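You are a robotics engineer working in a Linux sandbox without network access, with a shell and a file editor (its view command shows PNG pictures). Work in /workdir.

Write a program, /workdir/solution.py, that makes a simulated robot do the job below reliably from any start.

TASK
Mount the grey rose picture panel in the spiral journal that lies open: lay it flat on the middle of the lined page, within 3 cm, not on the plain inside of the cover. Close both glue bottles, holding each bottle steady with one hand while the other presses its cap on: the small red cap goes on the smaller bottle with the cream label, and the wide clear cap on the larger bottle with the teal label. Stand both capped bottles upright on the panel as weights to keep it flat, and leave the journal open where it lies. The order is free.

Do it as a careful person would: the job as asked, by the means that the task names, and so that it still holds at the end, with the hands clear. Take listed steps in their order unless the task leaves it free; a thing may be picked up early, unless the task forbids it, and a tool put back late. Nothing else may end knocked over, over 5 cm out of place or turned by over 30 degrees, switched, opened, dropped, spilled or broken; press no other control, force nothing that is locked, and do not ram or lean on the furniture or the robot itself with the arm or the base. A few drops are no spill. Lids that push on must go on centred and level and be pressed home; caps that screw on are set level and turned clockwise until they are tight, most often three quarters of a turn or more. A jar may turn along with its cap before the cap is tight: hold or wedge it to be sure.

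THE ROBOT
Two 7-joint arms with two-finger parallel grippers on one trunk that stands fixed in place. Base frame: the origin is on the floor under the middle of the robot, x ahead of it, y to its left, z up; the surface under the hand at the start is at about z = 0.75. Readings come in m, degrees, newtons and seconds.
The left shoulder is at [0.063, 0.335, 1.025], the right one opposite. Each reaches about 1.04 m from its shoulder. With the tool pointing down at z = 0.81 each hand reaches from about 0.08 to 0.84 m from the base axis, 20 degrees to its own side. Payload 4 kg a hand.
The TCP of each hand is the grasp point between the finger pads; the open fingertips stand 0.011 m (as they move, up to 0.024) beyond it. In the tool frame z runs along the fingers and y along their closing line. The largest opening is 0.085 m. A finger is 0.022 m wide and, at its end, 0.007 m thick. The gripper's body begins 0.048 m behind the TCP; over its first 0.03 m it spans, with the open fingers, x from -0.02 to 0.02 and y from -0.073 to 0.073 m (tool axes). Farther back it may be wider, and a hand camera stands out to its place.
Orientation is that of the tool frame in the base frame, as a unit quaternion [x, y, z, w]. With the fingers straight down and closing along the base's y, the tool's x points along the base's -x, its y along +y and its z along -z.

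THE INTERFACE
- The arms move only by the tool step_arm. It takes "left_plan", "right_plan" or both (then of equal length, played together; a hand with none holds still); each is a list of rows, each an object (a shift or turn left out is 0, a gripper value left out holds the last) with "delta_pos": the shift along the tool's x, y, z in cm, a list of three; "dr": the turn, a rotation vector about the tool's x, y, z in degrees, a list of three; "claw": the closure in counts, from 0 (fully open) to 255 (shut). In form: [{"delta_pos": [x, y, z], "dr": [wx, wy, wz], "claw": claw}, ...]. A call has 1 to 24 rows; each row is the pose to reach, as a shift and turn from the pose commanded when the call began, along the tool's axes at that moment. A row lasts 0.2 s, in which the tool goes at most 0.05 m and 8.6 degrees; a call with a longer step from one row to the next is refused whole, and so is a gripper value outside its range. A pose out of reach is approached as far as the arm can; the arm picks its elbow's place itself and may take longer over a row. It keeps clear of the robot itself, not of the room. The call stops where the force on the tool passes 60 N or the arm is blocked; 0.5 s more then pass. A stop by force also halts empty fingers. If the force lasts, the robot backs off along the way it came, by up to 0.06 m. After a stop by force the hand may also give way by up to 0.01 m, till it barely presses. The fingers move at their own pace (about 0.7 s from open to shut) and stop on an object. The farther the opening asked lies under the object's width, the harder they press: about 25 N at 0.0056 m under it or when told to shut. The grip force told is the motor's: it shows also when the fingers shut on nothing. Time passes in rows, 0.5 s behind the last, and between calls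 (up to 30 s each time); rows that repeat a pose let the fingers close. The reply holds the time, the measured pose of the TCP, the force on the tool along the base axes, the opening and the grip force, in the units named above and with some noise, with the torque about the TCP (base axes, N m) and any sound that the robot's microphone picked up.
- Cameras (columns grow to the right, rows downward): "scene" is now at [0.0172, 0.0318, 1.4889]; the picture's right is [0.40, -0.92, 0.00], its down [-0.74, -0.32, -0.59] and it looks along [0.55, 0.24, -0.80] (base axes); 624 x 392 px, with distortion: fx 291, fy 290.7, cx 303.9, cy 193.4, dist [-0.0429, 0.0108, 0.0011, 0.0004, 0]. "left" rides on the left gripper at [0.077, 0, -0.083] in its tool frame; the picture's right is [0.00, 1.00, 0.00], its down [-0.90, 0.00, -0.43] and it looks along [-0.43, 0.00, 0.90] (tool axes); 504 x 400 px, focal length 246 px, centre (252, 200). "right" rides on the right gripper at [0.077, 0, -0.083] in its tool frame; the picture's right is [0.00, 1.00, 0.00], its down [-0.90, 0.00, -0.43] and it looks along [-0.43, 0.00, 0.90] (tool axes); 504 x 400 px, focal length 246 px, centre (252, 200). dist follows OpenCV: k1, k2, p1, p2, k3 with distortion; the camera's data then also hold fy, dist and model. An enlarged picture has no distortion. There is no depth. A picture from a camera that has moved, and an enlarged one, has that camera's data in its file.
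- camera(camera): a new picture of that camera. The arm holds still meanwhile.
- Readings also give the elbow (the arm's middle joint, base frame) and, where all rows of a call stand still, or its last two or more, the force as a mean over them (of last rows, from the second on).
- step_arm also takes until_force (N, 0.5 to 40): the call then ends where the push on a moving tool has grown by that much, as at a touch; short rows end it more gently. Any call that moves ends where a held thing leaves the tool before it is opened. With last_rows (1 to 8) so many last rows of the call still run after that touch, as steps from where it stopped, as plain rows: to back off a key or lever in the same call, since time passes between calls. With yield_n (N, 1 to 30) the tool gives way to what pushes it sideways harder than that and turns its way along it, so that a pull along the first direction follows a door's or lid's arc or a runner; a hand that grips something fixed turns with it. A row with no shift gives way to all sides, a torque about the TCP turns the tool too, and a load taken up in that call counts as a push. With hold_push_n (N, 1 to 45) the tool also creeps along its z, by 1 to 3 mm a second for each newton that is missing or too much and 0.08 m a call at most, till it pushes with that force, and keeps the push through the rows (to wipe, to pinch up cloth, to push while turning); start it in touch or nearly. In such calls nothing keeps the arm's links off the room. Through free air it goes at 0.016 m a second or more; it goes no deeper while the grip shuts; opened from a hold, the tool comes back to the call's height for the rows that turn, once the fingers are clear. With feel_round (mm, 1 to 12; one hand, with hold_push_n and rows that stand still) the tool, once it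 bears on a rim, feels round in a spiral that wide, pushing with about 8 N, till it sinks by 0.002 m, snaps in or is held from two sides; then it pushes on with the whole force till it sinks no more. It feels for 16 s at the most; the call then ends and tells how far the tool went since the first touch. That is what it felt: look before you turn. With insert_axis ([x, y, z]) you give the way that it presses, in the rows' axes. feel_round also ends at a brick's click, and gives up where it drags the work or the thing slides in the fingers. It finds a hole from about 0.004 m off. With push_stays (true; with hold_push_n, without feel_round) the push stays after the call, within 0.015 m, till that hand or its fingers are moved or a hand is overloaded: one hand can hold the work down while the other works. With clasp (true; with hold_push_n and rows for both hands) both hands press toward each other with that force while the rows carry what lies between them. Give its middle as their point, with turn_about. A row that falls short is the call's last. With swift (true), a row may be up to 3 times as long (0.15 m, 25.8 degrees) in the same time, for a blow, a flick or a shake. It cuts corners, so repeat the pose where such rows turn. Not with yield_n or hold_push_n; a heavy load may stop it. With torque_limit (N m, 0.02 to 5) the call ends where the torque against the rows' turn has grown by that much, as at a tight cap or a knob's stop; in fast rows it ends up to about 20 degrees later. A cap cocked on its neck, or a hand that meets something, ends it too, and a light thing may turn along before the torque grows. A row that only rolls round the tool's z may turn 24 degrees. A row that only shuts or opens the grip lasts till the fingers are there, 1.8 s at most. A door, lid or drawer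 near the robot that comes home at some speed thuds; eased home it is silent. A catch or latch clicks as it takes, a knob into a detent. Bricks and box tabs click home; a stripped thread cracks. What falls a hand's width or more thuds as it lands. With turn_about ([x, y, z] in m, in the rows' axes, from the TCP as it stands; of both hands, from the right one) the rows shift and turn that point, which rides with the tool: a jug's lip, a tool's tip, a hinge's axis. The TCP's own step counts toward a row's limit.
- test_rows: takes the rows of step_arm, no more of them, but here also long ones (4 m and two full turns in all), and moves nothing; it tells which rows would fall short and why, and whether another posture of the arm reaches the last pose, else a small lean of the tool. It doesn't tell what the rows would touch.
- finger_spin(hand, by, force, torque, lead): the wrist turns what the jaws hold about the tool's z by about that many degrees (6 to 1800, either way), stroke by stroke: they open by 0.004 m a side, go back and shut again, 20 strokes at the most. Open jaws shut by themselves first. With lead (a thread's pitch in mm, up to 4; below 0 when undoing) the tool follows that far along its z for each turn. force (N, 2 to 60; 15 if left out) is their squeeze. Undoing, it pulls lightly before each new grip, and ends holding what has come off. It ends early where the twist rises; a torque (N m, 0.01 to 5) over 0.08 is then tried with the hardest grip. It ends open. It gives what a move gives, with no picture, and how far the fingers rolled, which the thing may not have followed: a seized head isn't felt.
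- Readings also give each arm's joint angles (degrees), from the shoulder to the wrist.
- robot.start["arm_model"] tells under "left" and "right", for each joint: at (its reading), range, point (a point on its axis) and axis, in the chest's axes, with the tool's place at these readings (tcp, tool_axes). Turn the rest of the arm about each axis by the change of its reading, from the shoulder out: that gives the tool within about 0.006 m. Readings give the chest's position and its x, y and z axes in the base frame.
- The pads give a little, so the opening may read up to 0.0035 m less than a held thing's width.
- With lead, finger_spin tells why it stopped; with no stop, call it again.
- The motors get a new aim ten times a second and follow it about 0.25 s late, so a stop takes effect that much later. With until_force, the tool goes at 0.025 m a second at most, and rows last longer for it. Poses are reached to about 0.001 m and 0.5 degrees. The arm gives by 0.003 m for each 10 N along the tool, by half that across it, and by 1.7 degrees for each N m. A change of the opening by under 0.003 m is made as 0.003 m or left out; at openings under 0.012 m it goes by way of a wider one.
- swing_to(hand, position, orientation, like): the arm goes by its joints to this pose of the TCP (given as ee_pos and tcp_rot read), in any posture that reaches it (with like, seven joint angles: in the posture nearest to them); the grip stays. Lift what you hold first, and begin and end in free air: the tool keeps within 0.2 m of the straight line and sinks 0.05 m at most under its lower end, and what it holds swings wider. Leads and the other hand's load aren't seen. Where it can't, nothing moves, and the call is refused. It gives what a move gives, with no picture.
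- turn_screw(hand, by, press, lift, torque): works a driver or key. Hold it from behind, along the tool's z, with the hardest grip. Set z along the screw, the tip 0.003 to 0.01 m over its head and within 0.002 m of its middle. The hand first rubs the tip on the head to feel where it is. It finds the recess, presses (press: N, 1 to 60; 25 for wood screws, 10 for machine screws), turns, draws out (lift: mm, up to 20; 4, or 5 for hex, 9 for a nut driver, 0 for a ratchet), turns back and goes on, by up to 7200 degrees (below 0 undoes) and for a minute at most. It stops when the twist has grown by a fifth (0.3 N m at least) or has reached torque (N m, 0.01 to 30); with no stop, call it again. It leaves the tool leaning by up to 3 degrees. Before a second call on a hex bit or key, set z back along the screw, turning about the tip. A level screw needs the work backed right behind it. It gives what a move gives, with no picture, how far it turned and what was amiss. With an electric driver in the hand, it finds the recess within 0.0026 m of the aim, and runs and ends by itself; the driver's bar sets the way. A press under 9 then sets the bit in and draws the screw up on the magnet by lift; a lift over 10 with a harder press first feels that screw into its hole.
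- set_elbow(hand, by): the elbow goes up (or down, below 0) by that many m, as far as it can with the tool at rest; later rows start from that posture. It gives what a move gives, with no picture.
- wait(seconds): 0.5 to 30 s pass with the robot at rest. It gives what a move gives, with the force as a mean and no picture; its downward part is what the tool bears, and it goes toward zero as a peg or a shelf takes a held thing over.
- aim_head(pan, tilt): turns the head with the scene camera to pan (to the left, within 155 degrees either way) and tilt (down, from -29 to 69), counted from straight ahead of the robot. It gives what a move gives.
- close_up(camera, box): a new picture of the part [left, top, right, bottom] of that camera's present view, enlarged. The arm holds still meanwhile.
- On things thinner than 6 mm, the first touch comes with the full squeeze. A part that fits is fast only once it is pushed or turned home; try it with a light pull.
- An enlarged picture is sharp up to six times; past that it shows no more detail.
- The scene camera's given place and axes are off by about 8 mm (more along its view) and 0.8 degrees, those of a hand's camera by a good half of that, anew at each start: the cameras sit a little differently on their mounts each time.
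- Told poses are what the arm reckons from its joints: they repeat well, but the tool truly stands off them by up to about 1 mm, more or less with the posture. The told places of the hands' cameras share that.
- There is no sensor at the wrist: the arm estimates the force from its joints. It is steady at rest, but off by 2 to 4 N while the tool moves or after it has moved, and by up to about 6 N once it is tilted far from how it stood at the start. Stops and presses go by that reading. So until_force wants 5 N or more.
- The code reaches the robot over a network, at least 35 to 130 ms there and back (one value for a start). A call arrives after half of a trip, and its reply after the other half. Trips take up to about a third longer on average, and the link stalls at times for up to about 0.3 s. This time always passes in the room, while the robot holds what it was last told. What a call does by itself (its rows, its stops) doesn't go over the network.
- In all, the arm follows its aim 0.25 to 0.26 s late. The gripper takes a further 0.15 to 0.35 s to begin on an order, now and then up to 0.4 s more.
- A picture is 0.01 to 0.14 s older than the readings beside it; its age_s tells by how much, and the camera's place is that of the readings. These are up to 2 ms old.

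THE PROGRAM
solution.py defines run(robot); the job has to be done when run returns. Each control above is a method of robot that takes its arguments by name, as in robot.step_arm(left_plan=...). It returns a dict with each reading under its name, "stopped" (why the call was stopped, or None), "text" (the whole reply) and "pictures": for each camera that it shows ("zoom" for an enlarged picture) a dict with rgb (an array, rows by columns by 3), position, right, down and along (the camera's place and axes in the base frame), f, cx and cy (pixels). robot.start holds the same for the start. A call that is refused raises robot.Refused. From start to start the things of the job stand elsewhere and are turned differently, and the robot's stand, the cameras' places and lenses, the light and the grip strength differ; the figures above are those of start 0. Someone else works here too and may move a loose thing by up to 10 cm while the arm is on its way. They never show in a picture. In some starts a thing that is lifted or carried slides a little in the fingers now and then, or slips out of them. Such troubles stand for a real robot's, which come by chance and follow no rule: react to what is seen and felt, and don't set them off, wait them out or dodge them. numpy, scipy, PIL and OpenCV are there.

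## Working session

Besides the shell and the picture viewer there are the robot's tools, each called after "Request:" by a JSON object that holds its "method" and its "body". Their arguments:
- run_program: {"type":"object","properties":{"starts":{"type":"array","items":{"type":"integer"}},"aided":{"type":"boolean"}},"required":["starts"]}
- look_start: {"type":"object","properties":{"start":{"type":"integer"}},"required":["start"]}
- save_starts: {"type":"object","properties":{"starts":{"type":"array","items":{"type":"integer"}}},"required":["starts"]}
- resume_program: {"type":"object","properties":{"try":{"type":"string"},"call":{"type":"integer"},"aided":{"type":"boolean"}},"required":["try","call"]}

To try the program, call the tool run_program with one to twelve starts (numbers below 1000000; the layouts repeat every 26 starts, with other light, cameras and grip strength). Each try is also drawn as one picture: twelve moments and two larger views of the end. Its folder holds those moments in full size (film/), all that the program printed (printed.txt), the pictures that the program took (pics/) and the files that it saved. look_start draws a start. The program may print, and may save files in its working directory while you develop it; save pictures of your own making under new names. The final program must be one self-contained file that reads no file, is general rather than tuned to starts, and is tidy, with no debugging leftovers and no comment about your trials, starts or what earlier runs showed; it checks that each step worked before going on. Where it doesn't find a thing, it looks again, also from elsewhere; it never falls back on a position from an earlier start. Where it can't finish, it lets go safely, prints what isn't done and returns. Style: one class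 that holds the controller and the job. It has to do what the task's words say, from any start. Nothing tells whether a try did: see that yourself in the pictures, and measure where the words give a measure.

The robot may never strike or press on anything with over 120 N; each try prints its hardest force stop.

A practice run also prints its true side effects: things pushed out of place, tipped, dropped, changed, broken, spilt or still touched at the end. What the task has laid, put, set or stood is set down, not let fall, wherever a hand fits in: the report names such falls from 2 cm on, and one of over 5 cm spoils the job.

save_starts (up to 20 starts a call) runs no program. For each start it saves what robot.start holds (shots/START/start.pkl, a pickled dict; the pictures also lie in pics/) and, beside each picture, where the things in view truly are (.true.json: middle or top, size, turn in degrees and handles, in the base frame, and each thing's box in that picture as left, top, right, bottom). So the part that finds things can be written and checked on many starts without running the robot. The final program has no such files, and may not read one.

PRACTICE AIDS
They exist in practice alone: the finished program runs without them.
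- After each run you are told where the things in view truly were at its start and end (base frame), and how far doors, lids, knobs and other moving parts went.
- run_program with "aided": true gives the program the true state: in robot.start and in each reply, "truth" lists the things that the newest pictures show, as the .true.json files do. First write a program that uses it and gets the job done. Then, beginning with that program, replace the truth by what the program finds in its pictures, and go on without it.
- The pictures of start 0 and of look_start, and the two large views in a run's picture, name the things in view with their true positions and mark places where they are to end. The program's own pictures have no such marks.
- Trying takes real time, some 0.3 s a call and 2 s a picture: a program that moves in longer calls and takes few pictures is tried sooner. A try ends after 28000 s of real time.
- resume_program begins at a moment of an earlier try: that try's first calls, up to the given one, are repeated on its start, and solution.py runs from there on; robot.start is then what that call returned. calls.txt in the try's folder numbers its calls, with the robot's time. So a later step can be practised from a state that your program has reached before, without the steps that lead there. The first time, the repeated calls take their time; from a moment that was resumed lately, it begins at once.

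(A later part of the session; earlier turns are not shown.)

Request:
{"method": "run_program", "body": {"starts": [110,111,112,113,114,115,116,117,118,119,120,121]}}

```text
start 110: the program ran to its end; ended at 420 s after 264 calls; force stops 0; side effects: none; picture: runs/038_start110/film.png
truly, at the start (base frame, m): rose picture panel middle [0.449, -0.083, 0.751], turned -90.0 degrees; first chipboard page of the brown journal middle [0.41, 0.302, 0.765], turned to -0.0 degrees (shut 0.0, open 180.0); paper glue bottle middle [0.79, -0.012, 0.806], turned 32.0 degrees; tacky glue bottle middle [0.809, 0.139, 0.815], turned 100.0 degrees; second chipboard page of the brown journal middle [0.411, 0.302, 0.762], turned to -0.0 degrees (shut 0.0, open 180.0); third chipboard page of the brown journal middle [0.411, 0.302, 0.76], turned to -0.0 degrees (shut 0.0, open 180.0); fourth chipboard page of the brown journal middle [0.41, 0.302, 0.758], turned to -0.0 degrees (shut 0.0, open 180.0); fifth chipboard page of the brown journal middle [0.411, 0.302, 0.756], turned to -0.0 degrees (shut 0.0, open 180.0); sixth chipboard page of the brown journal middle [0.411, 0.302, 0.753], turned to -0.0 degrees (shut 0.0, open 180.0); brown spiral journal middle [0.412, 0.31, 0.761], turned -102.0 degrees; clear glue cap middle [0.52, 0.15, 0.767], turned -90.0 degrees; brown journal cover middle [0.442, 0.451, 0.751], turned to 180.0 degrees (shut 0.0, open 180.0); ivory paper rosebud middle [0.706, 0.324, 0.757], turned -12.0 degrees; small pale pink paper rose middle [0.716, 0.299, 0.759], turned 89.0 degrees; bone folder middle [0.595, -0.083, 0.752], turned 82.0 degrees; pencil middle [0.575, -0.27, 0.754], turned -87.0 degrees
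truly, at the end (base frame, m): rose picture panel middle [0.408, 0.313, 0.766], turned -102.0 degrees; first chipboard page of the brown journal middle [0.41, 0.302, 0.765], turned to -0.0 degrees (shut 0.0, open 180.0); paper glue bottle middle [0.375, 0.305, 0.823], turned 42.0 degrees; tacky glue bottle middle [0.445, 0.327, 0.832], turned 138.0 degrees; clear glue cap middle [0.445, 0.327, 0.887], turned -81.0 degrees; red nozzle cap middle [0.375, 0.305, 0.873], turned -107.0 degrees; brown journal cover middle [0.442, 0.451, 0.751], turned to 180.0 degrees (shut 0.0, open 180.0); second chipboard page of the brown journal middle [0.411, 0.302, 0.762], turned to -0.0 degrees (shut 0.0, open 180.0); fourth chipboard page of the brown journal middle [0.41, 0.302, 0.758], turned to -0.0 degrees (shut 0.0, open 180.0); fifth chipboard page of the brown journal middle [0.411, 0.302, 0.756], turned to -0.0 degrees (shut 0.0, open 180.0); brown spiral journal middle [0.412, 0.31, 0.761], turned -102.0 degrees; pencil middle [0.575, -0.27, 0.754], turned -87.0 degrees; ivory paper rosebud middle [0.706, 0.324, 0.757], turned -12.0 degrees; small pale pink paper rose middle [0.716, 0.299, 0.759], turned 89.0 degrees; small pale pink paper rose middle [0.728, 0.328, 0.759], turned -120.0 degrees; small pale pink paper rose middle [0.747, 0.338, 0.764], turned 119.0 degrees
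truly, parts that move: first chipboard page of the brown journal turns from 0 (shut) to 180 (open) degrees: -0 at the start, -0 to -0 on the way, -0 at the end; second chipboard page of the brown journal turns from 0 (shut) to 180 (open) degrees: -0 at the start, -0 to -0 on the way, -0 at the end; third chipboard page of the brown journal turns from 0 (shut) to 180 (open) degrees: -0 at the start, -0 to -0 on the way, -0 at the end; fourth chipboard page of the brown journal turns from 0 (shut) to 180 (open) degrees: -0 at the start, -0 to -0 on the way, -0 at the end; fifth chipboard page of the brown journal turns from 0 (shut) to 180 (open) degrees: -0 at the start, -0 to -0 on the way, -0 at the end; sixth chipboard page of the brown journal turns from 0 (shut) to 180 (open) degrees: -0 at the start, -0 to -0 on the way, -0 at the end; brown journal cover turns from 0 (shut) to 180 (open) degrees: 180 at the start, 180 to 180 on the way, 180 at the end; lamp shade turns from -35 (shut) to 20 (open) degrees: 0 at the start, 0 to 0 on the way, 0 at the end
The job is done.

start 111: the program ran to its end; ended at 477 s after 304 calls; force stops 0; side effects: none; picture: runs/038_start111/film.png
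truly, at the start (base frame, m): rose picture panel middle [0.527, -0.078, 0.751], turned -90.0 degrees; first chipboard page of the brown journal middle [0.46, 0.302, 0.765], turned to -0.0 degrees (shut 0.0, open 180.0); paper glue bottle middle [0.906, 0.086, 0.806], turned -128.0 degrees; tacky glue bottle middle [0.751, 0.16, 0.815], turned -37.0 degrees; brown journal cover middle [0.492, 0.451, 0.751], turned to 180.0 degrees (shut 0.0, open 180.0); second chipboard page of the brown journal middle [0.461, 0.302, 0.762], turned to -0.0 degrees (shut 0.0, open 180.0); third chipboard page of the brown journal middle [0.461, 0.302, 0.76], turned to -0.0 degrees (shut 0.0, open 180.0); fourth chipboard page of the brown journal middle [0.46, 0.302, 0.758], turned to -0.0 degrees (shut 0.0, open 180.0); fifth chipboard page of the brown journal middle [0.461, 0.302, 0.756], turned to -0.0 degrees (shut 0.0, open 180.0); sixth chipboard page of the brown journal middle [0.461, 0.302, 0.753], turned to -0.0 degrees (shut 0.0, open 180.0); brown spiral journal middle [0.462, 0.31, 0.761], turned -102.0 degrees; ivory paper rosebud middle [0.756, 0.324, 0.757], turned -12.0 degrees; small pale pink paper rose middle [0.766, 0.299, 0.759], turned 89.0 degrees; small pale pink paper rose middle [0.778, 0.328, 0.759], turned -120.0 degrees; clear glue cap middle [0.57, 0.15, 0.767], turned -90.0 degrees; small pale pink paper rose middle [0.797, 0.338, 0.764], turned 119.0 degrees
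truly, at the end (base frame, m): rose picture panel middle [0.462, 0.299, 0.766], turned -102.0 degrees; first chipboard page of the brown journal middle [0.46, 0.302, 0.765], turned to -0.0 degrees (shut 0.0, open 180.0); paper glue bottle middle [0.434, 0.29, 0.823], turned -97.0 degrees; tacky glue bottle middle [0.507, 0.313, 0.832], turned -31.0 degrees; clear glue cap middle [0.507, 0.313, 0.887], turned -84.0 degrees; red nozzle cap middle [0.434, 0.29, 0.873], turned -97.0 degrees; second chipboard page of the brown journal middle [0.461, 0.302, 0.762], turned to -0.0 degrees (shut 0.0, open 180.0); brown journal cover middle [0.492, 0.451, 0.751], turned to 180.0 degrees (shut 0.0, open 180.0); third chipboard page of the brown journal middle [0.461, 0.302, 0.76], turned to -0.0 degrees (shut 0.0, open 180.0); fourth chipboard page of the brown journal middle [0.46, 0.302, 0.758], turned to -0.0 degrees (shut 0.0, open 180.0); brown spiral journal middle [0.462, 0.31, 0.761], turned -102.0 degrees; pencil middle [0.625, -0.27, 0.754], turned -87.0 degrees; gold stud middle [0.701, 0.221, 0.754], turned -90.0 degrees; ivory paper rosebud middle [0.756, 0.324, 0.757], turned -12.0 degrees
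truly, parts that move: first chipboard page of the brown journal turns from 0 (shut) to 180 (open) degrees: -0 at the start, -0 to -0 on the way, -0 at the end; brown journal cover turns from 0 (shut) to 180 (open) degrees: 180 at the start, 180 to 180 on the way, 180 at the end; second chipboard page of the brown journal turns from 0 (shut) to 180 (open) degrees: -0 at the start, -0 to -0 on the way, -0 at the end; third chipboard page of the brown journal turns from 0 (shut) to 180 (open) degrees: -0 at the start, -0 to -0 on the way, -0 at the end; fourth chipboard page of the brown journal turns from 0 (shut) to 180 (open) degrees: -0 at the start, -0 to -0 on the way, -0 at the end; fifth chipboard page of the brown journal turns from 0 (shut) to 180 (open) degrees: -0 at the start, -0 to -0 on the way, -0 at the end; sixth chipboard page of the brown journal turns from 0 (shut) to 180 (open) degrees: -0 at the start, -0 to -0 on the way, -0 at the end; glue gun switch slides from 0 (shut) to 7 (open) mm: 0 at the start, 0 to 0 on the way, 0 at the end
Trouble: the right hand fell short
The job is done.

start 112: the program ran to its end; ended at 667 s after 709 calls; force stops 0; side effects: none; picture: runs/038_start112/film.png
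truly, at the start (base frame, m): rose picture panel middle [0.365, 0.004, 0.751], turned -90.0 degrees; first chipboard page of the brown journal middle [0.41, 0.252, 0.765], turned to -0.0 degrees (shut 0.0, open 180.0); paper glue bottle middle [0.545, -0.227, 0.806], turned 0.0 degrees; tacky glue bottle middle [0.654, -0.045, 0.815], turned 161.0 degrees; clear glue cap middle [0.52, 0.1, 0.767], turned -90.0 degrees; second chipboard page of the brown journal middle [0.411, 0.252, 0.762], turned to -0.0 degrees (shut 0.0, open 180.0); third chipboard page of the brown journal middle [0.411, 0.252, 0.76], turned to -0.0 degrees (shut 0.0, open 180.0); fourth chipboard page of the brown journal middle [0.41, 0.252, 0.758], turned to -0.0 degrees (shut 0.0, open 180.0); fifth chipboard page of the brown journal middle [0.411, 0.252, 0.756], turned to -0.0 degrees (shut 0.0, open 180.0); sixth chipboard page of the brown journal middle [0.411, 0.252, 0.753], turned to -0.0 degrees (shut 0.0, open 180.0); brown spiral journal middle [0.412, 0.26, 0.761], turned -102.0 degrees; small pale pink paper rose middle [0.716, 0.249, 0.759], turned 89.0 degrees; ivory paper rosebud middle [0.706, 0.274, 0.757], turned -12.0 degrees; small pale pink paper rose middle [0.728, 0.278, 0.759], turned -120.0 degrees; small pale pink paper rose middle [0.75, 0.238, 0.759], turned 96.0 degrees; pale pink paper rosebud middle [0.739, 0.258, 0.758], turned 155.0 degrees
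truly, at the end (base frame, m): rose picture panel middle [0.406, 0.247, 0.766], turned -101.0 degrees; first chipboard page of the brown journal middle [0.41, 0.252, 0.765], turned to -0.0 degrees (shut 0.0, open 180.0); paper glue bottle middle [0.651, 0.057, 0.806], turned 31.0 degrees; tacky glue bottle middle [0.445, 0.258, 0.832], turned 152.0 degrees; red nozzle cap middle [0.555, 0.095, 0.754], turned 101.0 degrees; clear glue cap middle [0.445, 0.258, 0.887], turned -76.0 degrees; second chipboard page of the brown journal middle [0.411, 0.252, 0.762], turned to -0.0 degrees (shut 0.0, open 180.0); third chipboard page of the brown journal middle [0.411, 0.252, 0.76], turned to -0.0 degrees (shut 0.0, open 180.0); fourth chipboard page of the brown journal middle [0.41, 0.252, 0.758], turned to -0.0 degrees (shut 0.0, open 180.0); fifth chipboard page of the brown journal middle [0.411, 0.252, 0.756], turned to -0.0 degrees (shut 0.0, open 180.0); brown spiral journal middle [0.412, 0.26, 0.761], turned -102.0 degrees; small pale pink paper rose middle [0.716, 0.249, 0.759], turned 89.0 degrees; ivory paper rosebud middle [0.706, 0.274, 0.757], turned -12.0 degrees; bone folder middle [0.595, -0.133, 0.752], turned 82.0 degrees; small pale pink paper rose middle [0.75, 0.238, 0.759], turned 96.0 degrees; pale pink paper rosebud middle [0.739, 0.258, 0.758], turned 155.0 degrees
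truly, parts that move: first chipboard page of the brown journal turns from 0 (shut) to 180 (open) degrees: -0 at the start, -0 to -0 on the way, -0 at the end; second chipboard page of the brown journal turns from 0 (shut) to 180 (open) degrees: -0 at the start, -0 to -0 on the way, -0 at the end; third chipboard page of the brown journal turns from 0 (shut) to 180 (open) degrees: -0 at the start, -0 to -0 on the way, -0 at the end; fourth chipboard page of the brown journal turns from 0 (shut) to 180 (open) degrees: -0 at the start, -0 to -0 on the way, -0 at the end; fifth chipboard page of the brown journal turns from 0 (shut) to 180 (open) degrees: -0 at the start, -0 to -0 on the way, -0 at the end; sixth chipboard page of the brown journal turns from 0 (shut) to 180 (open) degrees: -0 at the start, -0 to -0 on the way, -0 at the end; brown journal cover turns from 0 (shut) to 180 (open) degrees: 180 at the start, 180 to 180 on the way, 180 at the end; lamp shade turns from -35 (shut) to 20 (open) degrees: 0 at the start, 0 to 0 on the way, 0 at the end
Trouble: the red cap slipped in the fingers
Trouble: the red cap has shifted in the fingers
Trouble: the red cap slipped in the fingers
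Trouble: no clear way for the left hand
Trouble: no clear way for the left hand
Trouble: no clear way for the left hand
Trouble: no clear way for the left hand
Trouble: no clear way for the left hand
Trouble: no clear way for the left hand
Trouble: no clear way for the left hand
Trouble: no clear way for the left hand
Trouble: no clear way for the left hand
Trouble: no clear way for the left hand
Trouble: no clear way for the left hand
Trouble: no clear way for the left hand
Trouble: no clear way for the left hand
Trouble: no clear way for the left hand
Trouble: no clear way for the left hand
Trouble: no clear way for the left hand
Trouble: no clear way for the left hand
Trouble: no clear way for the left hand
Trouble: no clear way for the left hand
Trouble: no clear way for the left hand
Trouble: no clear way for the left hand
Trouble: no clear way for the left hand
Trouble: no clear way for the left hand
Trouble: no clear way for the left hand
Trouble: no clear way for the left hand
Trouble: no clear way for the left hand
Not done: cap the paper bottle; stand the paper bottle on the panel

start 113: the program ran to its end; ended at 549 s after 351 calls; force stops 0; side effects: none; picture: runs/038_start113/film.png
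truly, at the start (base frame, m): rose picture panel middle [0.36, -0.246, 0.751], turned -90.0 degrees; first chipboard page of the brown journal middle [0.41, 0.202, 0.765], turned to -0.0 degrees (shut 0.0, open 180.0); paper glue bottle middle [0.435, -0.002, 0.806], turned -143.0 degrees; tacky glue bottle middle [0.578, -0.018, 0.815], turned -130.0 degrees; clear glue cap middle [0.52, 0.05, 0.767], turned -90.0 degrees; second chipboard page of the brown journal middle [0.41, 0.202, 0.762], turned to -0.0 degrees (shut 0.0, open 180.0); third chipboard page of the brown journal middle [0.411, 0.202, 0.76], turned to -0.0 degrees (shut 0.0, open 180.0); fourth chipboard page of the brown journal middle [0.41, 0.202, 0.758], turned to -0.0 degrees (shut 0.0, open 180.0); brown spiral journal middle [0.412, 0.21, 0.761], turned -102.0 degrees; pencil middle [0.575, -0.37, 0.754], turned -87.0 degrees; bone folder middle [0.595, -0.183, 0.752], turned 82.0 degrees; brown journal cover middle [0.442, 0.351, 0.751], turned to 180.0 degrees (shut 0.0, open 180.0); small pale pink paper rose middle [0.716, 0.199, 0.759], turned 89.0 degrees; ivory paper rosebud middle [0.706, 0.224, 0.757], turned -12.0 degrees; eraser middle [0.7, -0.185, 0.756], turned -70.0 degrees; small pale pink paper rose middle [0.728, 0.228, 0.759], turned -120.0 degrees
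truly, at the end (base frame, m): rose picture panel middle [0.41, 0.209, 0.766], turned -102.0 degrees; first chipboard page of the brown journal middle [0.41, 0.202, 0.765], turned to -0.0 degrees (shut 0.0, open 180.0); paper glue bottle middle [0.379, 0.197, 0.823], turned -127.0 degrees; tacky glue bottle middle [0.452, 0.225, 0.832], turned -119.0 degrees; clear glue cap middle [0.452, 0.225, 0.887], turned -67.0 degrees; red nozzle cap middle [0.379, 0.197, 0.873], turned -95.0 degrees; brown journal cover middle [0.442, 0.351, 0.751], turned to 180.0 degrees (shut 0.0, open 180.0); pencil middle [0.575, -0.37, 0.754], turned -87.0 degrees; second chipboard page of the brown journal middle [0.411, 0.202, 0.762], turned to -0.0 degrees (shut 0.0, open 180.0); third chipboard page of the brown journal middle [0.411, 0.202, 0.76], turned to -0.0 degrees (shut 0.0, open 180.0); fourth chipboard page of the brown journal middle [0.41, 0.202, 0.758], turned to -0.0 degrees (shut 0.0, open 180.0); brown spiral journal middle [0.412, 0.21, 0.761], turned -102.0 degrees; bone folder middle [0.595, -0.183, 0.752], turned 82.0 degrees; card sheet middle [0.709, 0.461, 0.752], its own corners [[0.567, 0.568, 0.752], [0.572, 0.348, 0.752], [0.852, 0.354, 0.752], [0.847, 0.574, 0.752]], 100% lying open; ivory paper rosebud middle [0.706, 0.224, 0.757], turned -12.0 degrees
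truly, parts that move: first chipboard page of the brown journal turns from 0 (shut) to 180 (open) degrees: -0 at the start, -0 to -0 on the way, -0 at the end; second chipboard page of the brown journal turns from 0 (shut) to 180 (open) degrees: -0 at the start, -0 to -0 on the way, -0 at the end; third chipboard page of the brown journal turns from 0 (shut) to 180 (open) degrees: -0 at the start, -0 to -0 on the way, -0 at the end; fourth chipboard page of the brown journal turns from 0 (shut) to 180 (open) degrees: -0 at the start, -0 to -0 on the way, -0 at the end; brown journal cover turns from 0 (shut) to 180 (open) degrees: 180 at the start, 180 to 180 on the way, 180 at the end; fifth chipboard page of the brown journal turns from 0 (shut) to 180 (open) degrees: -0 at the start, -0 to -0 on the way, -0 at the end; sixth chipboard page of the brown journal turns from 0 (shut) to 180 (open) degrees: -0 at the start, -0 to -0 on the way, -0 at the end; lamp shade turns from -35 (shut) to 20 (open) degrees: 0 at the start, 0 to 0 on the way, 0 at the end
Trouble: the panel slipped in the fingers
The job is done.

start 114: the program ran to its end; ended at 436 s after 285 calls; force stops 0; side effects: none; picture: runs/038_start114/film.png
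truly, at the start (base frame, m): rose picture panel middle [0.443, -0.105, 0.751], turned -90.0 degrees; first chipboard page of the brown journal middle [0.36, 0.202, 0.765], turned to -0.0 degrees (shut 0.0, open 180.0); paper glue bottle middle [0.626, -0.04, 0.806], turned -53.0 degrees; tacky glue bottle middle [0.797, 0.03, 0.815], turned 16.0 degrees; bone folder middle [0.545, -0.183, 0.752], turned 82.0 degrees; clear glue cap middle [0.47, 0.05, 0.767], turned -90.0 degrees; eraser middle [0.65, -0.185, 0.756], turned -70.0 degrees; second chipboard page of the brown journal middle [0.36, 0.202, 0.762], turned to -0.0 degrees (shut 0.0, open 180.0); ivory paper rosebud middle [0.656, 0.224, 0.757], turned -12.0 degrees; small pale pink paper rose middle [0.666, 0.199, 0.759], turned 89.0 degrees; pencil middle [0.525, -0.37, 0.754], turned -87.0 degrees; fourth chipboard page of the brown journal middle [0.36, 0.202, 0.758], turned to -0.0 degrees (shut 0.0, open 180.0); brown spiral journal middle [0.362, 0.21, 0.761], turned -102.0 degrees; small pale pink paper rose middle [0.678, 0.228, 0.759], turned -120.0 degrees; pale pink paper rosebud middle [0.689, 0.208, 0.758], turned 155.0 degrees; small pale pink paper rose middle [0.7, 0.188, 0.759], turned 96.0 degrees
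truly, at the end (base frame, m): rose picture panel middle [0.362, 0.207, 0.766], turned -101.0 degrees; first chipboard page of the brown journal middle [0.36, 0.202, 0.765], turned to -0.0 degrees (shut 0.0, open 180.0); paper glue bottle middle [0.32, 0.187, 0.823], turned -26.0 degrees; tacky glue bottle middle [0.402, 0.214, 0.832], turned 36.0 degrees; clear glue cap middle [0.402, 0.214, 0.887], turned -69.0 degrees; red nozzle cap middle [0.32, 0.187, 0.873], turned -87.0 degrees; pencil middle [0.525, -0.37, 0.754], turned -87.0 degrees; brown journal cover middle [0.392, 0.351, 0.751], turned to 180.0 degrees (shut 0.0, open 180.0); second chipboard page of the brown journal middle [0.361, 0.202, 0.762], turned to -0.0 degrees (shut 0.0, open 180.0); third chipboard page of the brown journal middle [0.361, 0.202, 0.76], turned to -0.0 degrees (shut 0.0, open 180.0); card sheet middle [0.659, 0.461, 0.752], its own corners [[0.517, 0.568, 0.752], [0.522, 0.348, 0.752], [0.802, 0.354, 0.752], [0.797, 0.574, 0.752]], 100% lying open; fourth chipboard page of the brown journal middle [0.36, 0.202, 0.758], turned to -0.0 degrees (shut 0.0, open 180.0); fifth chipboard page of the brown journal middle [0.361, 0.202, 0.756], turned to -0.0 degrees (shut 0.0, open 180.0); brown spiral journal middle [0.362, 0.21, 0.761], turned -102.0 degrees; bone folder middle [0.545, -0.183, 0.752], turned 82.0 degrees; ivory paper rosebud middle [0.656, 0.224, 0.757], turned -12.0 degrees
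truly, parts that move: first chipboard page of the brown journal turns from 0 (shut) to 180 (open) degrees: -0 at the start, -0 to -0 on the way, -0 at the end; second chipboard page of the brown journal turns from 0 (shut) to 180 (open) degrees: -0 at the start, -0 to -0 on the way, -0 at the end; fourth chipboard page of the brown journal turns from 0 (shut) to 180 (open) degrees: -0 at the start, -0 to -0 on the way, -0 at the end; brown journal cover turns from 0 (shut) to 180 (open) degrees: 180 at the start, 180 to 180 on the way, 180 at the end; glue gun trigger slides from 0 (shut) to 12 (open) mm: -0 at the start, -0 to -0 on the way, -0 at the end; third chipboard page of the brown journal turns from 0 (shut) to 180 (open) degrees: -0 at the start, -0 to -0 on the way, -0 at the end; fifth chipboard page of the brown journal turns from 0 (shut) to 180 (open) degrees: -0 at the start, -0 to -0 on the way, -0 at the end; sixth chipboard page of the brown journal turns from 0 (shut) to 180 (open) degrees: -0 at the start, -0 to -0 on the way, -0 at the end
The job is done.

start 115: the program ran to its end; ended at 764 s after 514 calls; force stops 0; side effects: none; picture: runs/038_start115/film.png
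truly, at the start (base frame, m): rose picture panel middle [0.313, -0.351, 0.751], turned -90.0 degrees; first chipboard page of the brown journal middle [0.36, 0.252, 0.765], turned to -0.0 degrees (shut 0.0, open 180.0); paper glue bottle middle [0.387, -0.024, 0.806], turned 69.0 degrees; tacky glue bottle middle [0.767, 0.071, 0.815], turned -98.0 degrees; clear glue cap middle [0.47, 0.1, 0.767], turned -90.0 degrees; pencil middle [0.525, -0.32, 0.754], turned -87.0 degrees; bone folder middle [0.545, -0.133, 0.752], turned 82.0 degrees; eraser middle [0.65, -0.135, 0.756], turned -70.0 degrees; second chipboard page of the brown journal middle [0.361, 0.252, 0.762], turned to -0.0 degrees (shut 0.0, open 180.0); fourth chipboard page of the brown journal middle [0.36, 0.252, 0.758], turned to -0.0 degrees (shut 0.0, open 180.0); brown spiral journal middle [0.362, 0.26, 0.761], turned -102.0 degrees; hot glue gun middle [0.804, -0.216, 0.77], turned 90.0 degrees; small pale pink paper rose middle [0.666, 0.249, 0.759], turned 89.0 degrees; ivory paper rosebud middle [0.656, 0.274, 0.757], turned -12.0 degrees; glue gun trigger middle [0.799, -0.212, 0.77], slid to -0.0 (shut 0.0, open 0.012); small pale pink paper rose middle [0.7, 0.238, 0.759], turned 96.0 degrees
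truly, at the end (base frame, m): rose picture panel middle [0.359, 0.26, 0.766], turned -102.0 degrees; first chipboard page of the brown journal middle [0.36, 0.252, 0.765], turned to -0.0 degrees (shut 0.0, open 180.0); paper glue bottle middle [0.328, 0.251, 0.823], turned 71.0 degrees; tacky glue bottle middle [0.4, 0.276, 0.832], turned -104.0 degrees; clear glue cap middle [0.4, 0.276, 0.887], turned -81.0 degrees; red nozzle cap middle [0.328, 0.251, 0.873], turned -107.0 degrees; brown journal cover middle [0.392, 0.401, 0.751], turned to 180.0 degrees (shut 0.0, open 180.0); pencil middle [0.525, -0.32, 0.754], turned -87.0 degrees; second chipboard page of the brown journal middle [0.361, 0.252, 0.762], turned to -0.0 degrees (shut 0.0, open 180.0); third chipboard page of the brown journal middle [0.361, 0.252, 0.76], turned to -0.0 degrees (shut 0.0, open 180.0); fourth chipboard page of the brown journal middle [0.36, 0.252, 0.758], turned to -0.0 degrees (shut 0.0, open 180.0); fifth chipboard page of the brown journal middle [0.361, 0.252, 0.756], turned to -0.0 degrees (shut 0.0, open 180.0); brown spiral journal middle [0.362, 0.26, 0.761], turned -102.0 degrees; ivory paper rosebud middle [0.656, 0.274, 0.757], turned -12.0 degrees; card sheet middle [0.659, 0.511, 0.752], its own corners [[0.517, 0.618, 0.752], [0.522, 0.398, 0.752], [0.802, 0.404, 0.752], [0.797, 0.624, 0.752]], 100% lying open; small pale pink paper rose middle [0.678, 0.278, 0.759], turned -120.0 degrees
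truly, parts that move: first chipboard page of the brown journal turns from 0 (shut) to 180 (open) degrees: -0 at the start, -0 to -0 on the way, -0 at the end; second chipboard page of the brown journal turns from 0 (shut) to 180 (open) degrees: -0 at the start, -0 to -0 on the way, -0 at the end; fourth chipboard page of the brown journal turns from 0 (shut) to 180 (open) degrees: -0 at the start, -0 to -0 on the way, -0 at the end; glue gun trigger slides from 0 (shut) to 12 (open) mm: -0 at the start, -0 to -0 on the way, -0 at the end; brown journal cover turns from 0 (shut) to 180 (open) degrees: 180 at the start, 180 to 180 on the way, 180 at the end; third chipboard page of the brown journal turns from 0 (shut) to 180 (open) degrees: -0 at the start, -0 to -0 on the way, -0 at the end; fifth chipboard page of the brown journal turns from 0 (shut) to 180 (open) degrees: -0 at the start, -0 to -0 on the way, -0 at the end; sixth chipboard page of the brown journal turns from 0 (shut) to 180 (open) degrees: -0 at the start, -0 to -0 on the way, -0 at the end
Trouble: the panel slipped in the fingers
Trouble: the panel slipped in the fingers
Trouble: the panel slipped in the fingers
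Trouble: no clear way for the right hand
The job is done.

start 116: the program ran to its end; ended at 419 s after 266 calls; force stops 0; side effects: none; picture: runs/038_start116/film.png
truly, at the start (base frame, m): rose picture panel middle [0.313, -0.145, 0.751], turned -90.0 degrees; first chipboard page of the brown journal middle [0.36, 0.252, 0.765], turned to -0.0 degrees (shut 0.0, open 180.0); paper glue bottle middle [0.736, -0.04, 0.806], turned 70.0 degrees; tacky glue bottle middle [0.79, 0.098, 0.815], turned 138.0 degrees; bone folder middle [0.545, -0.133, 0.752], turned 82.0 degrees; pencil middle [0.525, -0.32, 0.754], turned -87.0 degrees; second chipboard page of the brown journal middle [0.361, 0.252, 0.762], turned to -0.0 degrees (shut 0.0, open 180.0); clear glue cap middle [0.47, 0.1, 0.767], turned -90.0 degrees; fourth chipboard page of the brown journal middle [0.36, 0.252, 0.758], turned to -0.0 degrees (shut 0.0, open 180.0); eraser middle [0.65, -0.135, 0.756], turned -70.0 degrees; brown spiral journal middle [0.362, 0.26, 0.761], turned -102.0 degrees; brown journal cover middle [0.392, 0.401, 0.751], turned to 180.0 degrees (shut 0.0, open 180.0); hot glue gun middle [0.804, -0.216, 0.77], turned 90.0 degrees; ivory paper rosebud middle [0.656, 0.274, 0.757], turned -12.0 degrees; small pale pink paper rose middle [0.666, 0.249, 0.759], turned 89.0 degrees; glue gun trigger middle [0.799, -0.212, 0.77], slid to -0.0 (shut 0.0, open 0.012)
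truly, at the end (base frame, m): rose picture panel middle [0.358, 0.254, 0.766], turned -102.0 degrees; first chipboard page of the brown journal middle [0.36, 0.252, 0.765], turned to -0.0 degrees (shut 0.0, open 180.0); paper glue bottle middle [0.315, 0.236, 0.823], turned 99.0 degrees; tacky glue bottle middle [0.395, 0.261, 0.832], turned -166.0 degrees; clear glue cap middle [0.395, 0.261, 0.887], turned -82.0 degrees; red nozzle cap middle [0.315, 0.236, 0.873], turned -97.0 degrees; brown journal cover middle [0.392, 0.401, 0.751], turned to 180.0 degrees (shut 0.0, open 180.0); pencil middle [0.525, -0.32, 0.754], turned -87.0 degrees; second chipboard page of the brown journal middle [0.361, 0.252, 0.762], turned to -0.0 degrees (shut 0.0, open 180.0); third chipboard page of the brown journal middle [0.361, 0.252, 0.76], turned to -0.0 degrees (shut 0.0, open 180.0); fourth chipboard page of the brown journal middle [0.36, 0.252, 0.758], turned to -0.0 degrees (shut 0.0, open 180.0); fifth chipboard page of the brown journal middle [0.361, 0.252, 0.756], turned to -0.0 degrees (shut 0.0, open 180.0); brown spiral journal middle [0.362, 0.26, 0.761], turned -102.0 degrees; ivory paper rosebud middle [0.656, 0.274, 0.757], turned -12.0 degrees; card sheet middle [0.659, 0.511, 0.752], its own corners [[0.517, 0.618, 0.752], [0.522, 0.398, 0.752], [0.802, 0.404, 0.752], [0.797, 0.624, 0.752]], 100% lying open; small pale pink paper rose middle [0.678, 0.278, 0.759], turned -120.0 degrees
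truly, parts that move: first chipboard page of the brown journal turns from 0 (shut) to 180 (open) degrees: -0 at the start, -0 to -0 on the way, -0 at the end; second chipboard page of the brown journal turns from 0 (shut) to 180 (open) degrees: -0 at the start, -0 to -0 on the way, -0 at the end; fourth chipboard page of the brown journal turns from 0 (shut) to 180 (open) degrees: -0 at the start, -0 to -0 on the way, -0 at the end; brown journal cover turns from 0 (shut) to 180 (open) degrees: 180 at the start, 180 to 180 on the way, 180 at the end; glue gun trigger slides from 0 (shut) to 12 (open) mm: -0 at the start, -0 to -0 on the way, -0 at the end; third chipboard page of the brown journal turns from 0 (shut) to 180 (open) degrees: -0 at the start, -0 to -0 on the way, -0 at the end; fifth chipboard page of the brown journal turns from 0 (shut) to 180 (open) degrees: -0 at the start, -0 to -0 on the way, -0 at the end; sixth chipboard page of the brown journal turns from 0 (shut) to 180 (open) degrees: -0 at the start, -0 to -0 on the way, -0 at the end
The job is done.

start 117: the program ran to its end; ended at 440 s after 280 calls; force stops 0; side effects: none; picture: runs/038_start117/film.png
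truly, at the start (base frame, m): rose picture panel middle [0.5, -0.322, 0.751], turned -90.0 degrees; first chipboard page of the brown journal middle [0.46, 0.252, 0.765], turned to -0.0 degrees (shut 0.0, open 180.0); paper glue bottle middle [0.698, 0.073, 0.806], turned -100.0 degrees; tacky glue bottle middle [0.741, -0.002, 0.815], turned 101.0 degrees; second chipboard page of the brown journal middle [0.46, 0.252, 0.762], turned to -0.0 degrees (shut 0.0, open 180.0); third chipboard page of the brown journal middle [0.461, 0.252, 0.76], turned to -0.0 degrees (shut 0.0, open 180.0); fourth chipboard page of the brown journal middle [0.46, 0.252, 0.758], turned to -0.0 degrees (shut 0.0, open 180.0); clear glue cap middle [0.57, 0.1, 0.767], turned -90.0 degrees; fifth chipboard page of the brown journal middle [0.46, 0.252, 0.756], turned to -0.0 degrees (shut 0.0, open 180.0); sixth chipboard page of the brown journal middle [0.461, 0.252, 0.753], turned to -0.0 degrees (shut 0.0, open 180.0); brown spiral journal middle [0.462, 0.26, 0.761], turned -102.0 degrees; brown journal cover middle [0.492, 0.401, 0.751], turned to 180.0 degrees (shut 0.0, open 180.0); ivory paper rosebud middle [0.756, 0.274, 0.757], turned -12.0 degrees; small pale pink paper rose middle [0.766, 0.249, 0.759], turned 89.0 degrees; small pale pink paper rose middle [0.778, 0.278, 0.759], turned -120.0 degrees; bone folder middle [0.645, -0.133, 0.752], turned 82.0 degrees
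truly, at the end (base frame, m): rose picture panel middle [0.457, 0.262, 0.766], turned -101.0 degrees; first chipboard page of the brown journal middle [0.46, 0.252, 0.765], turned to -0.0 degrees (shut 0.0, open 180.0); paper glue bottle middle [0.425, 0.252, 0.823], turned -87.0 degrees; tacky glue bottle middle [0.495, 0.276, 0.832], turned 97.0 degrees; clear glue cap middle [0.495, 0.276, 0.887], turned -85.0 degrees; red nozzle cap middle [0.425, 0.252, 0.873], turned -157.0 degrees; brown journal cover middle [0.492, 0.401, 0.751], turned to 180.0 degrees (shut 0.0, open 180.0); second chipboard page of the brown journal middle [0.46, 0.252, 0.762], turned to -0.0 degrees (shut 0.0, open 180.0); third chipboard page of the brown journal middle [0.461, 0.252, 0.76], turned to -0.0 degrees (shut 0.0, open 180.0); fourth chipboard page of the brown journal middle [0.46, 0.252, 0.758], turned to -0.0 degrees (shut 0.0, open 180.0); brown spiral journal middle [0.462, 0.26, 0.761], turned -102.0 degrees; pencil middle [0.625, -0.32, 0.754], turned -87.0 degrees
truly, parts that move: first chipboard page of the brown journal turns from 0 (shut) to 180 (open) degrees: -0 at the start, -0 to -0 on the way, -0 at the end; second chipboard page of the brown journal turns from 0 (shut) to 180 (open) degrees: -0 at the start, -0 to -0 on the way, -0 at the end; third chipboard page of the brown journal turns from 0 (shut) to 180 (open) degrees: -0 at the start, -0 to -0 on the way, -0 at the end; fourth chipboard page of the brown journal turns from 0 (shut) to 180 (open) degrees: -0 at the start, -0 to -0 on the way, -0 at the end; fifth chipboard page of the brown journal turns from 0 (shut) to 180 (open) degrees: -0 at the start, -0 to -0 on the way, -0 at the end; sixth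 chipboard page of the brown journal turns from 0 (shut) to 180 (open) degrees: -0 at the start, -0 to -0 on the way, -0 at the end; brown journal cover turns from 0 (shut) to 180 (open) degrees: 180 at the start, 180 to 180 on the way, 180 at the end; glue gun trigger slides from 0 (shut) to 12 (open) mm: -0 at the start, -0 to -0 on the way, -0 at the end
Trouble: the red cap slipped in the fingers
The job is done.

start 118: the program ran to its end; ended at 404 s after 260 calls; force stops 0; side effects: none; picture: runs/038_start118/film.png
truly, at the start (base frame, m): rose picture panel middle [0.425, -0.152, 0.751], turned -90.0 degrees; first chipboard page of the brown journal middle [0.41, 0.252, 0.765], turned to -0.0 degrees (shut 0.0, open 180.0); paper glue bottle middle [0.571, 0.061, 0.806], turned -117.0 degrees; tacky glue bottle middle [0.749, 0.109, 0.815], turned -170.0 degrees; second chipboard page of the brown journal middle [0.41, 0.252, 0.762], turned to -0.0 degrees (shut 0.0, open 180.0); third chipboard page of the brown journal middle [0.411, 0.252, 0.76], turned to -0.0 degrees (shut 0.0, open 180.0); fourth chipboard page of the brown journal middle [0.41, 0.252, 0.758], turned to -0.0 degrees (shut 0.0, open 180.0); fifth chipboard page of the brown journal middle [0.41, 0.252, 0.756], turned to -0.0 degrees (shut 0.0, open 180.0); sixth chipboard page of the brown journal middle [0.411, 0.252, 0.753], turned to -0.0 degrees (shut 0.0, open 180.0); brown spiral journal middle [0.412, 0.26, 0.761], turned -102.0 degrees; clear glue cap middle [0.52, 0.1, 0.767], turned -90.0 degrees; brown journal cover middle [0.442, 0.401, 0.751], turned to 180.0 degrees (shut 0.0, open 180.0); ivory paper rosebud middle [0.706, 0.274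, 0.757], turned -12.0 degrees; small pale pink paper rose middle [0.716, 0.249, 0.759], turned 89.0 degrees; bone folder middle [0.595, -0.133, 0.752], turned 82.0 degrees; small pale pink paper rose middle [0.728, 0.278, 0.759], turned -120.0 degrees
truly, at the end (base frame, m): rose picture panel middle [0.406, 0.247, 0.766], turned -100.0 degrees; first chipboard page of the brown journal middle [0.41, 0.252, 0.765], turned to -0.0 degrees (shut 0.0, open 180.0); paper glue bottle middle [0.375, 0.235, 0.823], turned -97.0 degrees; tacky glue bottle middle [0.445, 0.261, 0.832], turned -160.0 degrees; clear glue cap middle [0.445, 0.261, 0.887], turned -140.0 degrees; red nozzle cap middle [0.375, 0.235, 0.873], turned -127.0 degrees; brown journal cover middle [0.442, 0.401, 0.751], turned to 180.0 degrees (shut 0.0, open 180.0); second chipboard page of the brown journal middle [0.41, 0.252, 0.762], turned to -0.0 degrees (shut 0.0, open 180.0); pencil middle [0.575, -0.32, 0.754], turned -87.0 degrees; fourth chipboard page of the brown journal middle [0.41, 0.252, 0.758], turned to -0.0 degrees (shut 0.0, open 180.0); brown spiral journal middle [0.412, 0.26, 0.761], turned -102.0 degrees; ivory paper rosebud middle [0.706, 0.274, 0.757], turned -12.0 degrees; card sheet middle [0.709, 0.511, 0.752], its own corners [[0.566, 0.618, 0.752], [0.572, 0.398, 0.752], [0.852, 0.405, 0.752], [0.846, 0.625, 0.752]], 100% lying open; small pale pink paper rose middle [0.728, 0.278, 0.759], turned -120.0 degrees; small pale pink paper rose middle [0.716, 0.249, 0.759], turned 89.0 degrees; bone folder middle [0.595, -0.133, 0.752], turned 82.0 degrees
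truly, parts that move: first chipboard page of the brown journal turns from 0 (shut) to 180 (open) degrees: -0 at the start, -0 to -0 on the way, -0 at the end; second chipboard page of the brown journal turns from 0 (shut) to 180 (open) degrees: -0 at the start, -0 to -0 on the way, -0 at the end; third chipboard page of the brown journal turns from 0 (shut) to 180 (open) degrees: -0 at the start, -0 to -0 on the way, -0 at the end; fourth chipboard page of the brown journal turns from 0 (shut) to 180 (open) degrees: -0 at the start, -0 to -0 on the way, -0 at the end; fifth chipboard page of the brown journal turns from 0 (shut) to 180 (open) degrees: -0 at the start, -0 to -0 on the way, -0 at the end; sixth chipboard page of the brown journal turns from 0 (shut) to 180 (open) degrees: -0 at the start, -0 to -0 on the way, -0 at the end; brown journal cover turns from 0 (shut) to 180 (open) degrees: 180 at the start, 180 to 180 on the way, 180 at the end; lamp shade turns from -35 (shut) to 20 (open) degrees: 0 at the start, 0 to 0 on the way, 0 at the end
The job is done.

start 119: the program ran to its end; ended at 416 s after 267 calls; force stops 0; side effects: none; picture: runs/038_start119/film.png
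truly, at the start (base frame, m): rose picture panel middle [0.374, 0.007, 0.751], turned -90.0 degrees; first chipboard page of the brown journal middle [0.41, 0.252, 0.765], turned to -0.0 degrees (shut 0.0, open 180.0); paper glue bottle middle [0.653, 0.037, 0.806], turned -47.0 degrees; tacky glue bottle middle [0.855, -0.038, 0.815], turned -61.0 degrees; second chipboard page of the brown journal middle [0.41, 0.252, 0.762], turned to -0.0 degrees (shut 0.0, open 180.0); third chipboard page of the brown journal middle [0.411, 0.252, 0.76], turned to -0.0 degrees (shut 0.0, open 180.0); fourth chipboard page of the brown journal middle [0.41, 0.252, 0.758], turned to -0.0 degrees (shut 0.0, open 180.0); fifth chipboard page of the brown journal middle [0.41, 0.252, 0.756], turned to -0.0 degrees (shut 0.0, open 180.0); sixth chipboard page of the brown journal middle [0.411, 0.252, 0.753], turned to -0.0 degrees (shut 0.0, open 180.0); clear glue cap middle [0.52, 0.1, 0.767], turned -90.0 degrees; brown spiral journal middle [0.412, 0.26, 0.761], turned -102.0 degrees; brown journal cover middle [0.442, 0.401, 0.751], turned to 180.0 degrees (shut 0.0, open 180.0); ivory paper rosebud middle [0.706, 0.274, 0.757], turned -12.0 degrees; small pale pink paper rose middle [0.716, 0.249, 0.759], turned 89.0 degrees; bone folder middle [0.595, -0.133, 0.752], turned 82.0 degrees; small pale pink paper rose middle [0.728, 0.278, 0.759], turned -120.0 degrees
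truly, at the end (base frame, m): rose picture panel middle [0.407, 0.245, 0.766], turned -102.0 degrees; first chipboard page of the brown journal middle [0.41, 0.252, 0.765], turned to -0.0 degrees (shut 0.0, open 180.0); paper glue bottle middle [0.364, 0.225, 0.823], turned -27.0 degrees; tacky glue bottle middle [0.447, 0.254, 0.832], turned -51.0 degrees; clear glue cap middle [0.447, 0.254, 0.887], turned -69.0 degrees; red nozzle cap middle [0.364, 0.225, 0.873], turned -95.0 degrees; brown journal cover middle [0.442, 0.401, 0.751], turned to 180.0 degrees (shut 0.0, open 180.0); second chipboard page of the brown journal middle [0.41, 0.252, 0.762], turned to -0.0 degrees (shut 0.0, open 180.0); pencil middle [0.575, -0.32, 0.754], turned -87.0 degrees; fourth chipboard page of the brown journal middle [0.41, 0.252, 0.758], turned to -0.0 degrees (shut 0.0, open 180.0); brown spiral journal middle [0.412, 0.26, 0.761], turned -102.0 degrees; ivory paper rosebud middle [0.706, 0.274, 0.757], turned -12.0 degrees; card sheet middle [0.709, 0.511, 0.752], its own corners [[0.566, 0.618, 0.752], [0.572, 0.398, 0.752], [0.852, 0.405, 0.752], [0.846, 0.625, 0.752]], 100% lying open; small pale pink paper rose middle [0.728, 0.278, 0.759], turned -120.0 degrees; small pale pink paper rose middle [0.716, 0.249, 0.759], turned 89.0 degrees; bone folder middle [0.595, -0.133, 0.752], turned 82.0 degrees
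truly, parts that move: first chipboard page of the brown journal turns from 0 (shut) to 180 (open) degrees: -0 at the start, -0 to -0 on the way, -0 at the end; second chipboard page of the brown journal turns from 0 (shut) to 180 (open) degrees: -0 at the start, -0 to -0 on the way, -0 at the end; third chipboard page of the brown journal turns from 0 (shut) to 180 (open) degrees: -0 at the start, -0 to -0 on the way, -0 at the end; fourth chipboard page of the brown journal turns from 0 (shut) to 180 (open) degrees: -0 at the start, -0 to -0 on the way, -0 at the end; fifth chipboard page of the brown journal turns from 0 (shut) to 180 (open) degrees: -0 at the start, -0 to -0 on the way, -0 at the end; sixth chipboard page of the brown journal turns from 0 (shut) to 180 (open) degrees: -0 at the start, -0 to -0 on the way, -0 at the end; brown journal cover turns from 0 (shut) to 180 (open) degrees: 180 at the start, 180 to 180 on the way, 180 at the end; lamp shade turns from -35 (shut) to 20 (open) degrees: 0 at the start, 0 to 0 on the way, 0 at the end
The job is done.

start 120: the program ran to its end; ended at 460 s after 278 calls; force stops 0; side effects: none; picture: runs/038_start120/film.png
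truly, at the start (base frame, m): rose picture panel middle [0.471, -0.06, 0.751], turned -90.0 degrees; first chipboard page of the brown journal middle [0.41, 0.252, 0.765], turned to -0.0 degrees (shut 0.0, open 180.0); paper glue bottle middle [0.651, -0.206, 0.806], turned -153.0 degrees; tacky glue bottle middle [0.713, 0.072, 0.815], turned -20.0 degrees; clear glue cap middle [0.52, 0.1, 0.767], turned -90.0 degrees; second chipboard page of the brown journal middle [0.411, 0.252, 0.762], turned to -0.0 degrees (shut 0.0, open 180.0); third chipboard page of the brown journal middle [0.411, 0.252, 0.76], turned to -0.0 degrees (shut 0.0, open 180.0); fourth chipboard page of the brown journal middle [0.41, 0.252, 0.758], turned to -0.0 degrees (shut 0.0, open 180.0); fifth chipboard page of the brown journal middle [0.411, 0.252, 0.756], turned to -0.0 degrees (shut 0.0, open 180.0); sixth chipboard page of the brown journal middle [0.411, 0.252, 0.753], turned to -0.0 degrees (shut 0.0, open 180.0); brown spiral journal middle [0.412, 0.26, 0.761], turned -102.0 degrees; pencil middle [0.575, -0.32, 0.754], turned -87.0 degrees; bone folder middle [0.595, -0.133, 0.752], turned 82.0 degrees; brown journal cover middle [0.442, 0.401, 0.751], turned to 180.0 degrees (shut 0.0, open 180.0)
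truly, at the end (base frame, m): rose picture panel middle [0.41, 0.25, 0.766], turned -102.0 degrees; first chipboard page of the brown journal middle [0.41, 0.252, 0.765], turned to -0.0 degrees (shut 0.0, open 180.0); paper glue bottle middle [0.38, 0.239, 0.823], turned -134.0 degrees; tacky glue bottle middle [0.451, 0.263, 0.832], turned -11.0 degrees; clear glue cap middle [0.451, 0.263, 0.887], turned -79.0 degrees; red nozzle cap middle [0.38, 0.239, 0.873], turned -108.0 degrees; brown journal cover middle [0.442, 0.401, 0.751], turned to 180.0 degrees (shut 0.0, open 180.0); second chipboard page of the brown journal middle [0.411, 0.252, 0.762], turned to -0.0 degrees (shut 0.0, open 180.0); pencil middle [0.575, -0.32, 0.754], turned -87.0 degrees; third chipboard page of the brown journal middle [0.411, 0.252, 0.76], turned to -0.0 degrees (shut 0.0, open 180.0); fourth chipboard page of the brown journal middle [0.41, 0.252, 0.758], turned to -0.0 degrees (shut 0.0, open 180.0); fifth chipboard page of the brown journal middle [0.411, 0.252, 0.756], turned to -0.0 degrees (shut 0.0, open 180.0); brown spiral journal middle [0.412, 0.26, 0.761], turned -102.0 degrees; ivory paper rosebud middle [0.706, 0.274, 0.757], turned -12.0 degrees; card sheet middle [0.709, 0.511, 0.752], its own corners [[0.567, 0.618, 0.752], [0.572, 0.398, 0.752], [0.852, 0.404, 0.752], [0.847, 0.624, 0.752]], 100% lying open; small pale pink paper rose middle [0.728, 0.278, 0.759], turned -120.0 degrees
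truly, parts that move: first chipboard page of the brown journal turns from 0 (shut) to 180 (open) degrees: -0 at the start, -0 to -0 on the way, -0 at the end; second chipboard page of the brown journal turns from 0 (shut) to 180 (open) degrees: -0 at the start, -0 to -0 on the way, -0 at the end; third chipboard page of the brown journal turns from 0 (shut) to 180 (open) degrees: -0 at the start, -0 to -0 on the way, -0 at the end; fourth chipboard page of the brown journal turns from 0 (shut) to 180 (open) degrees: -0 at the start, -0 to -0 on the way, -0 at the end; fifth chipboard page of the brown journal turns from 0 (shut) to 180 (open) degrees: -0 at the start, -0 to -0 on the way, -0 at the end; sixth chipboard page of the brown journal turns from 0 (shut) to 180 (open) degrees: -0 at the start, -0 to -0 on the way, -0 at the end; brown journal cover turns from 0 (shut) to 180 (open) degrees: 180 at the start, 180 to 180 on the way, 180 at the end; lamp shade turns from -35 (shut) to 20 (open) degrees: 0 at the start, 0 to 0 on the way, 0 at the end
The job is done.

start 121: the program ran to its end; ended at 827 s after 540 calls; force stops 0; side effects: none; picture: runs/038_start121/film.png
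truly, at the start (base frame, m): rose picture panel middle [0.418, -0.208, 0.751], turned -90.0 degrees; first chipboard page of the brown journal middle [0.41, 0.252, 0.765], turned to -0.0 degrees (shut 0.0, open 180.0); paper glue bottle middle [0.43, 0.033, 0.806], turned 42.0 degrees; tacky glue bottle middle [0.745, 0.013, 0.815], turned 53.0 degrees; second chipboard page of the brown journal middle [0.411, 0.252, 0.762], turned to -0.0 degrees (shut 0.0, open 180.0); third chipboard page of the brown journal middle [0.411, 0.252, 0.76], turned to -0.0 degrees (shut 0.0, open 180.0); fourth chipboard page of the brown journal middle [0.41, 0.252, 0.758], turned to -0.0 degrees (shut 0.0, open 180.0); fifth chipboard page of the brown journal middle [0.411, 0.252, 0.756], turned to -0.0 degrees (shut 0.0, open 180.0); sixth chipboard page of the brown journal middle [0.411, 0.252, 0.753], turned to -0.0 degrees (shut 0.0, open 180.0); brown spiral journal middle [0.412, 0.26, 0.761], turned -102.0 degrees; clear glue cap middle [0.52, 0.1, 0.767], turned -90.0 degrees; brown journal cover middle [0.442, 0.401, 0.751], turned to 180.0 degrees (shut 0.0, open 180.0); bone folder middle [0.595, -0.133, 0.752], turned 82.0 degrees; ivory paper rosebud middle [0.706, 0.274, 0.757], turned -12.0 degrees; small pale pink paper rose middle [0.716, 0.249, 0.759], turned 89.0 degrees; small pale pink paper rose middle [0.728, 0.278, 0.759], turned -120.0 degrees
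truly, at the end (base frame, m): rose picture panel middle [0.409, 0.258, 0.766], turned -102.0 degrees; first chipboard page of the brown journal middle [0.41, 0.252, 0.765], turned to -0.0 degrees (shut 0.0, open 180.0); paper glue bottle middle [0.377, 0.248, 0.823], turned 32.0 degrees; tacky glue bottle middle [0.45, 0.271, 0.832], turned 44.0 degrees; clear glue cap middle [0.45, 0.271, 0.887], turned -78.0 degrees; red nozzle cap middle [0.377, 0.248, 0.873], turned -121.0 degrees; brown journal cover middle [0.442, 0.401, 0.751], turned to 180.0 degrees (shut 0.0, open 180.0); second chipboard page of the brown journal middle [0.411, 0.252, 0.762], turned to -0.0 degrees (shut 0.0, open 180.0); pencil middle [0.575, -0.32, 0.754], turned -87.0 degrees; fourth chipboard page of the brown journal middle [0.41, 0.252, 0.758], turned to -0.0 degrees (shut 0.0, open 180.0); fifth chipboard page of the brown journal middle [0.411, 0.252, 0.756], turned to -0.0 degrees (shut 0.0, open 180.0); brown spiral journal middle [0.412, 0.26, 0.761], turned -102.0 degrees; ivory paper rosebud middle [0.706, 0.274, 0.757], turned -12.0 degrees; card sheet middle [0.709, 0.511, 0.752], its own corners [[0.567, 0.618, 0.752], [0.572, 0.398, 0.752], [0.852, 0.404, 0.752], [0.847, 0.624, 0.752]], 100% lying open; small pale pink paper rose middle [0.728, 0.278, 0.759], turned -120.0 degrees; small pale pink paper rose middle [0.716, 0.249, 0.759], turned 89.0 degrees
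truly, parts that move: first chipboard page of the brown journal turns from 0 (shut) to 180 (open) degrees: -0 at the start, -0 to -0 on the way, -0 at the end; second chipboard page of the brown journal turns from 0 (shut) to 180 (open) degrees: -0 at the start, -0 to -0 on the way, -0 at the end; third chipboard page of the brown journal turns from 0 (shut) to 180 (open) degrees: -0 at the start, -0 to -0 on the way, -0 at the end; fourth chipboard page of the brown journal turns from 0 (shut) to 180 (open) degrees: -0 at the start, -0 to -0 on the way, -0 at the end; fifth chipboard page of the brown journal turns from 0 (shut) to 180 (open) degrees: -0 at the start, -0 to -0 on the way, -0 at the end; sixth chipboard page of the brown journal turns from 0 (shut) to 180 (open) degrees: -0 at the start, -0 to -0 on the way, -0 at the end; brown journal cover turns from 0 (shut) to 180 (open) degrees: 180 at the start, 180 to 180 on the way, 180 at the end; lamp shade turns from -35 (shut) to 20 (open) degrees: 0 at the start, 0 to 0 on the way, 0 at the end
Trouble: the panel slipped in the fingers
Trouble: the panel slipped in the fingers
Trouble: the panel slipped in the fingers
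Trouble: the red cap has shifted in the fingers
The job is done.
```

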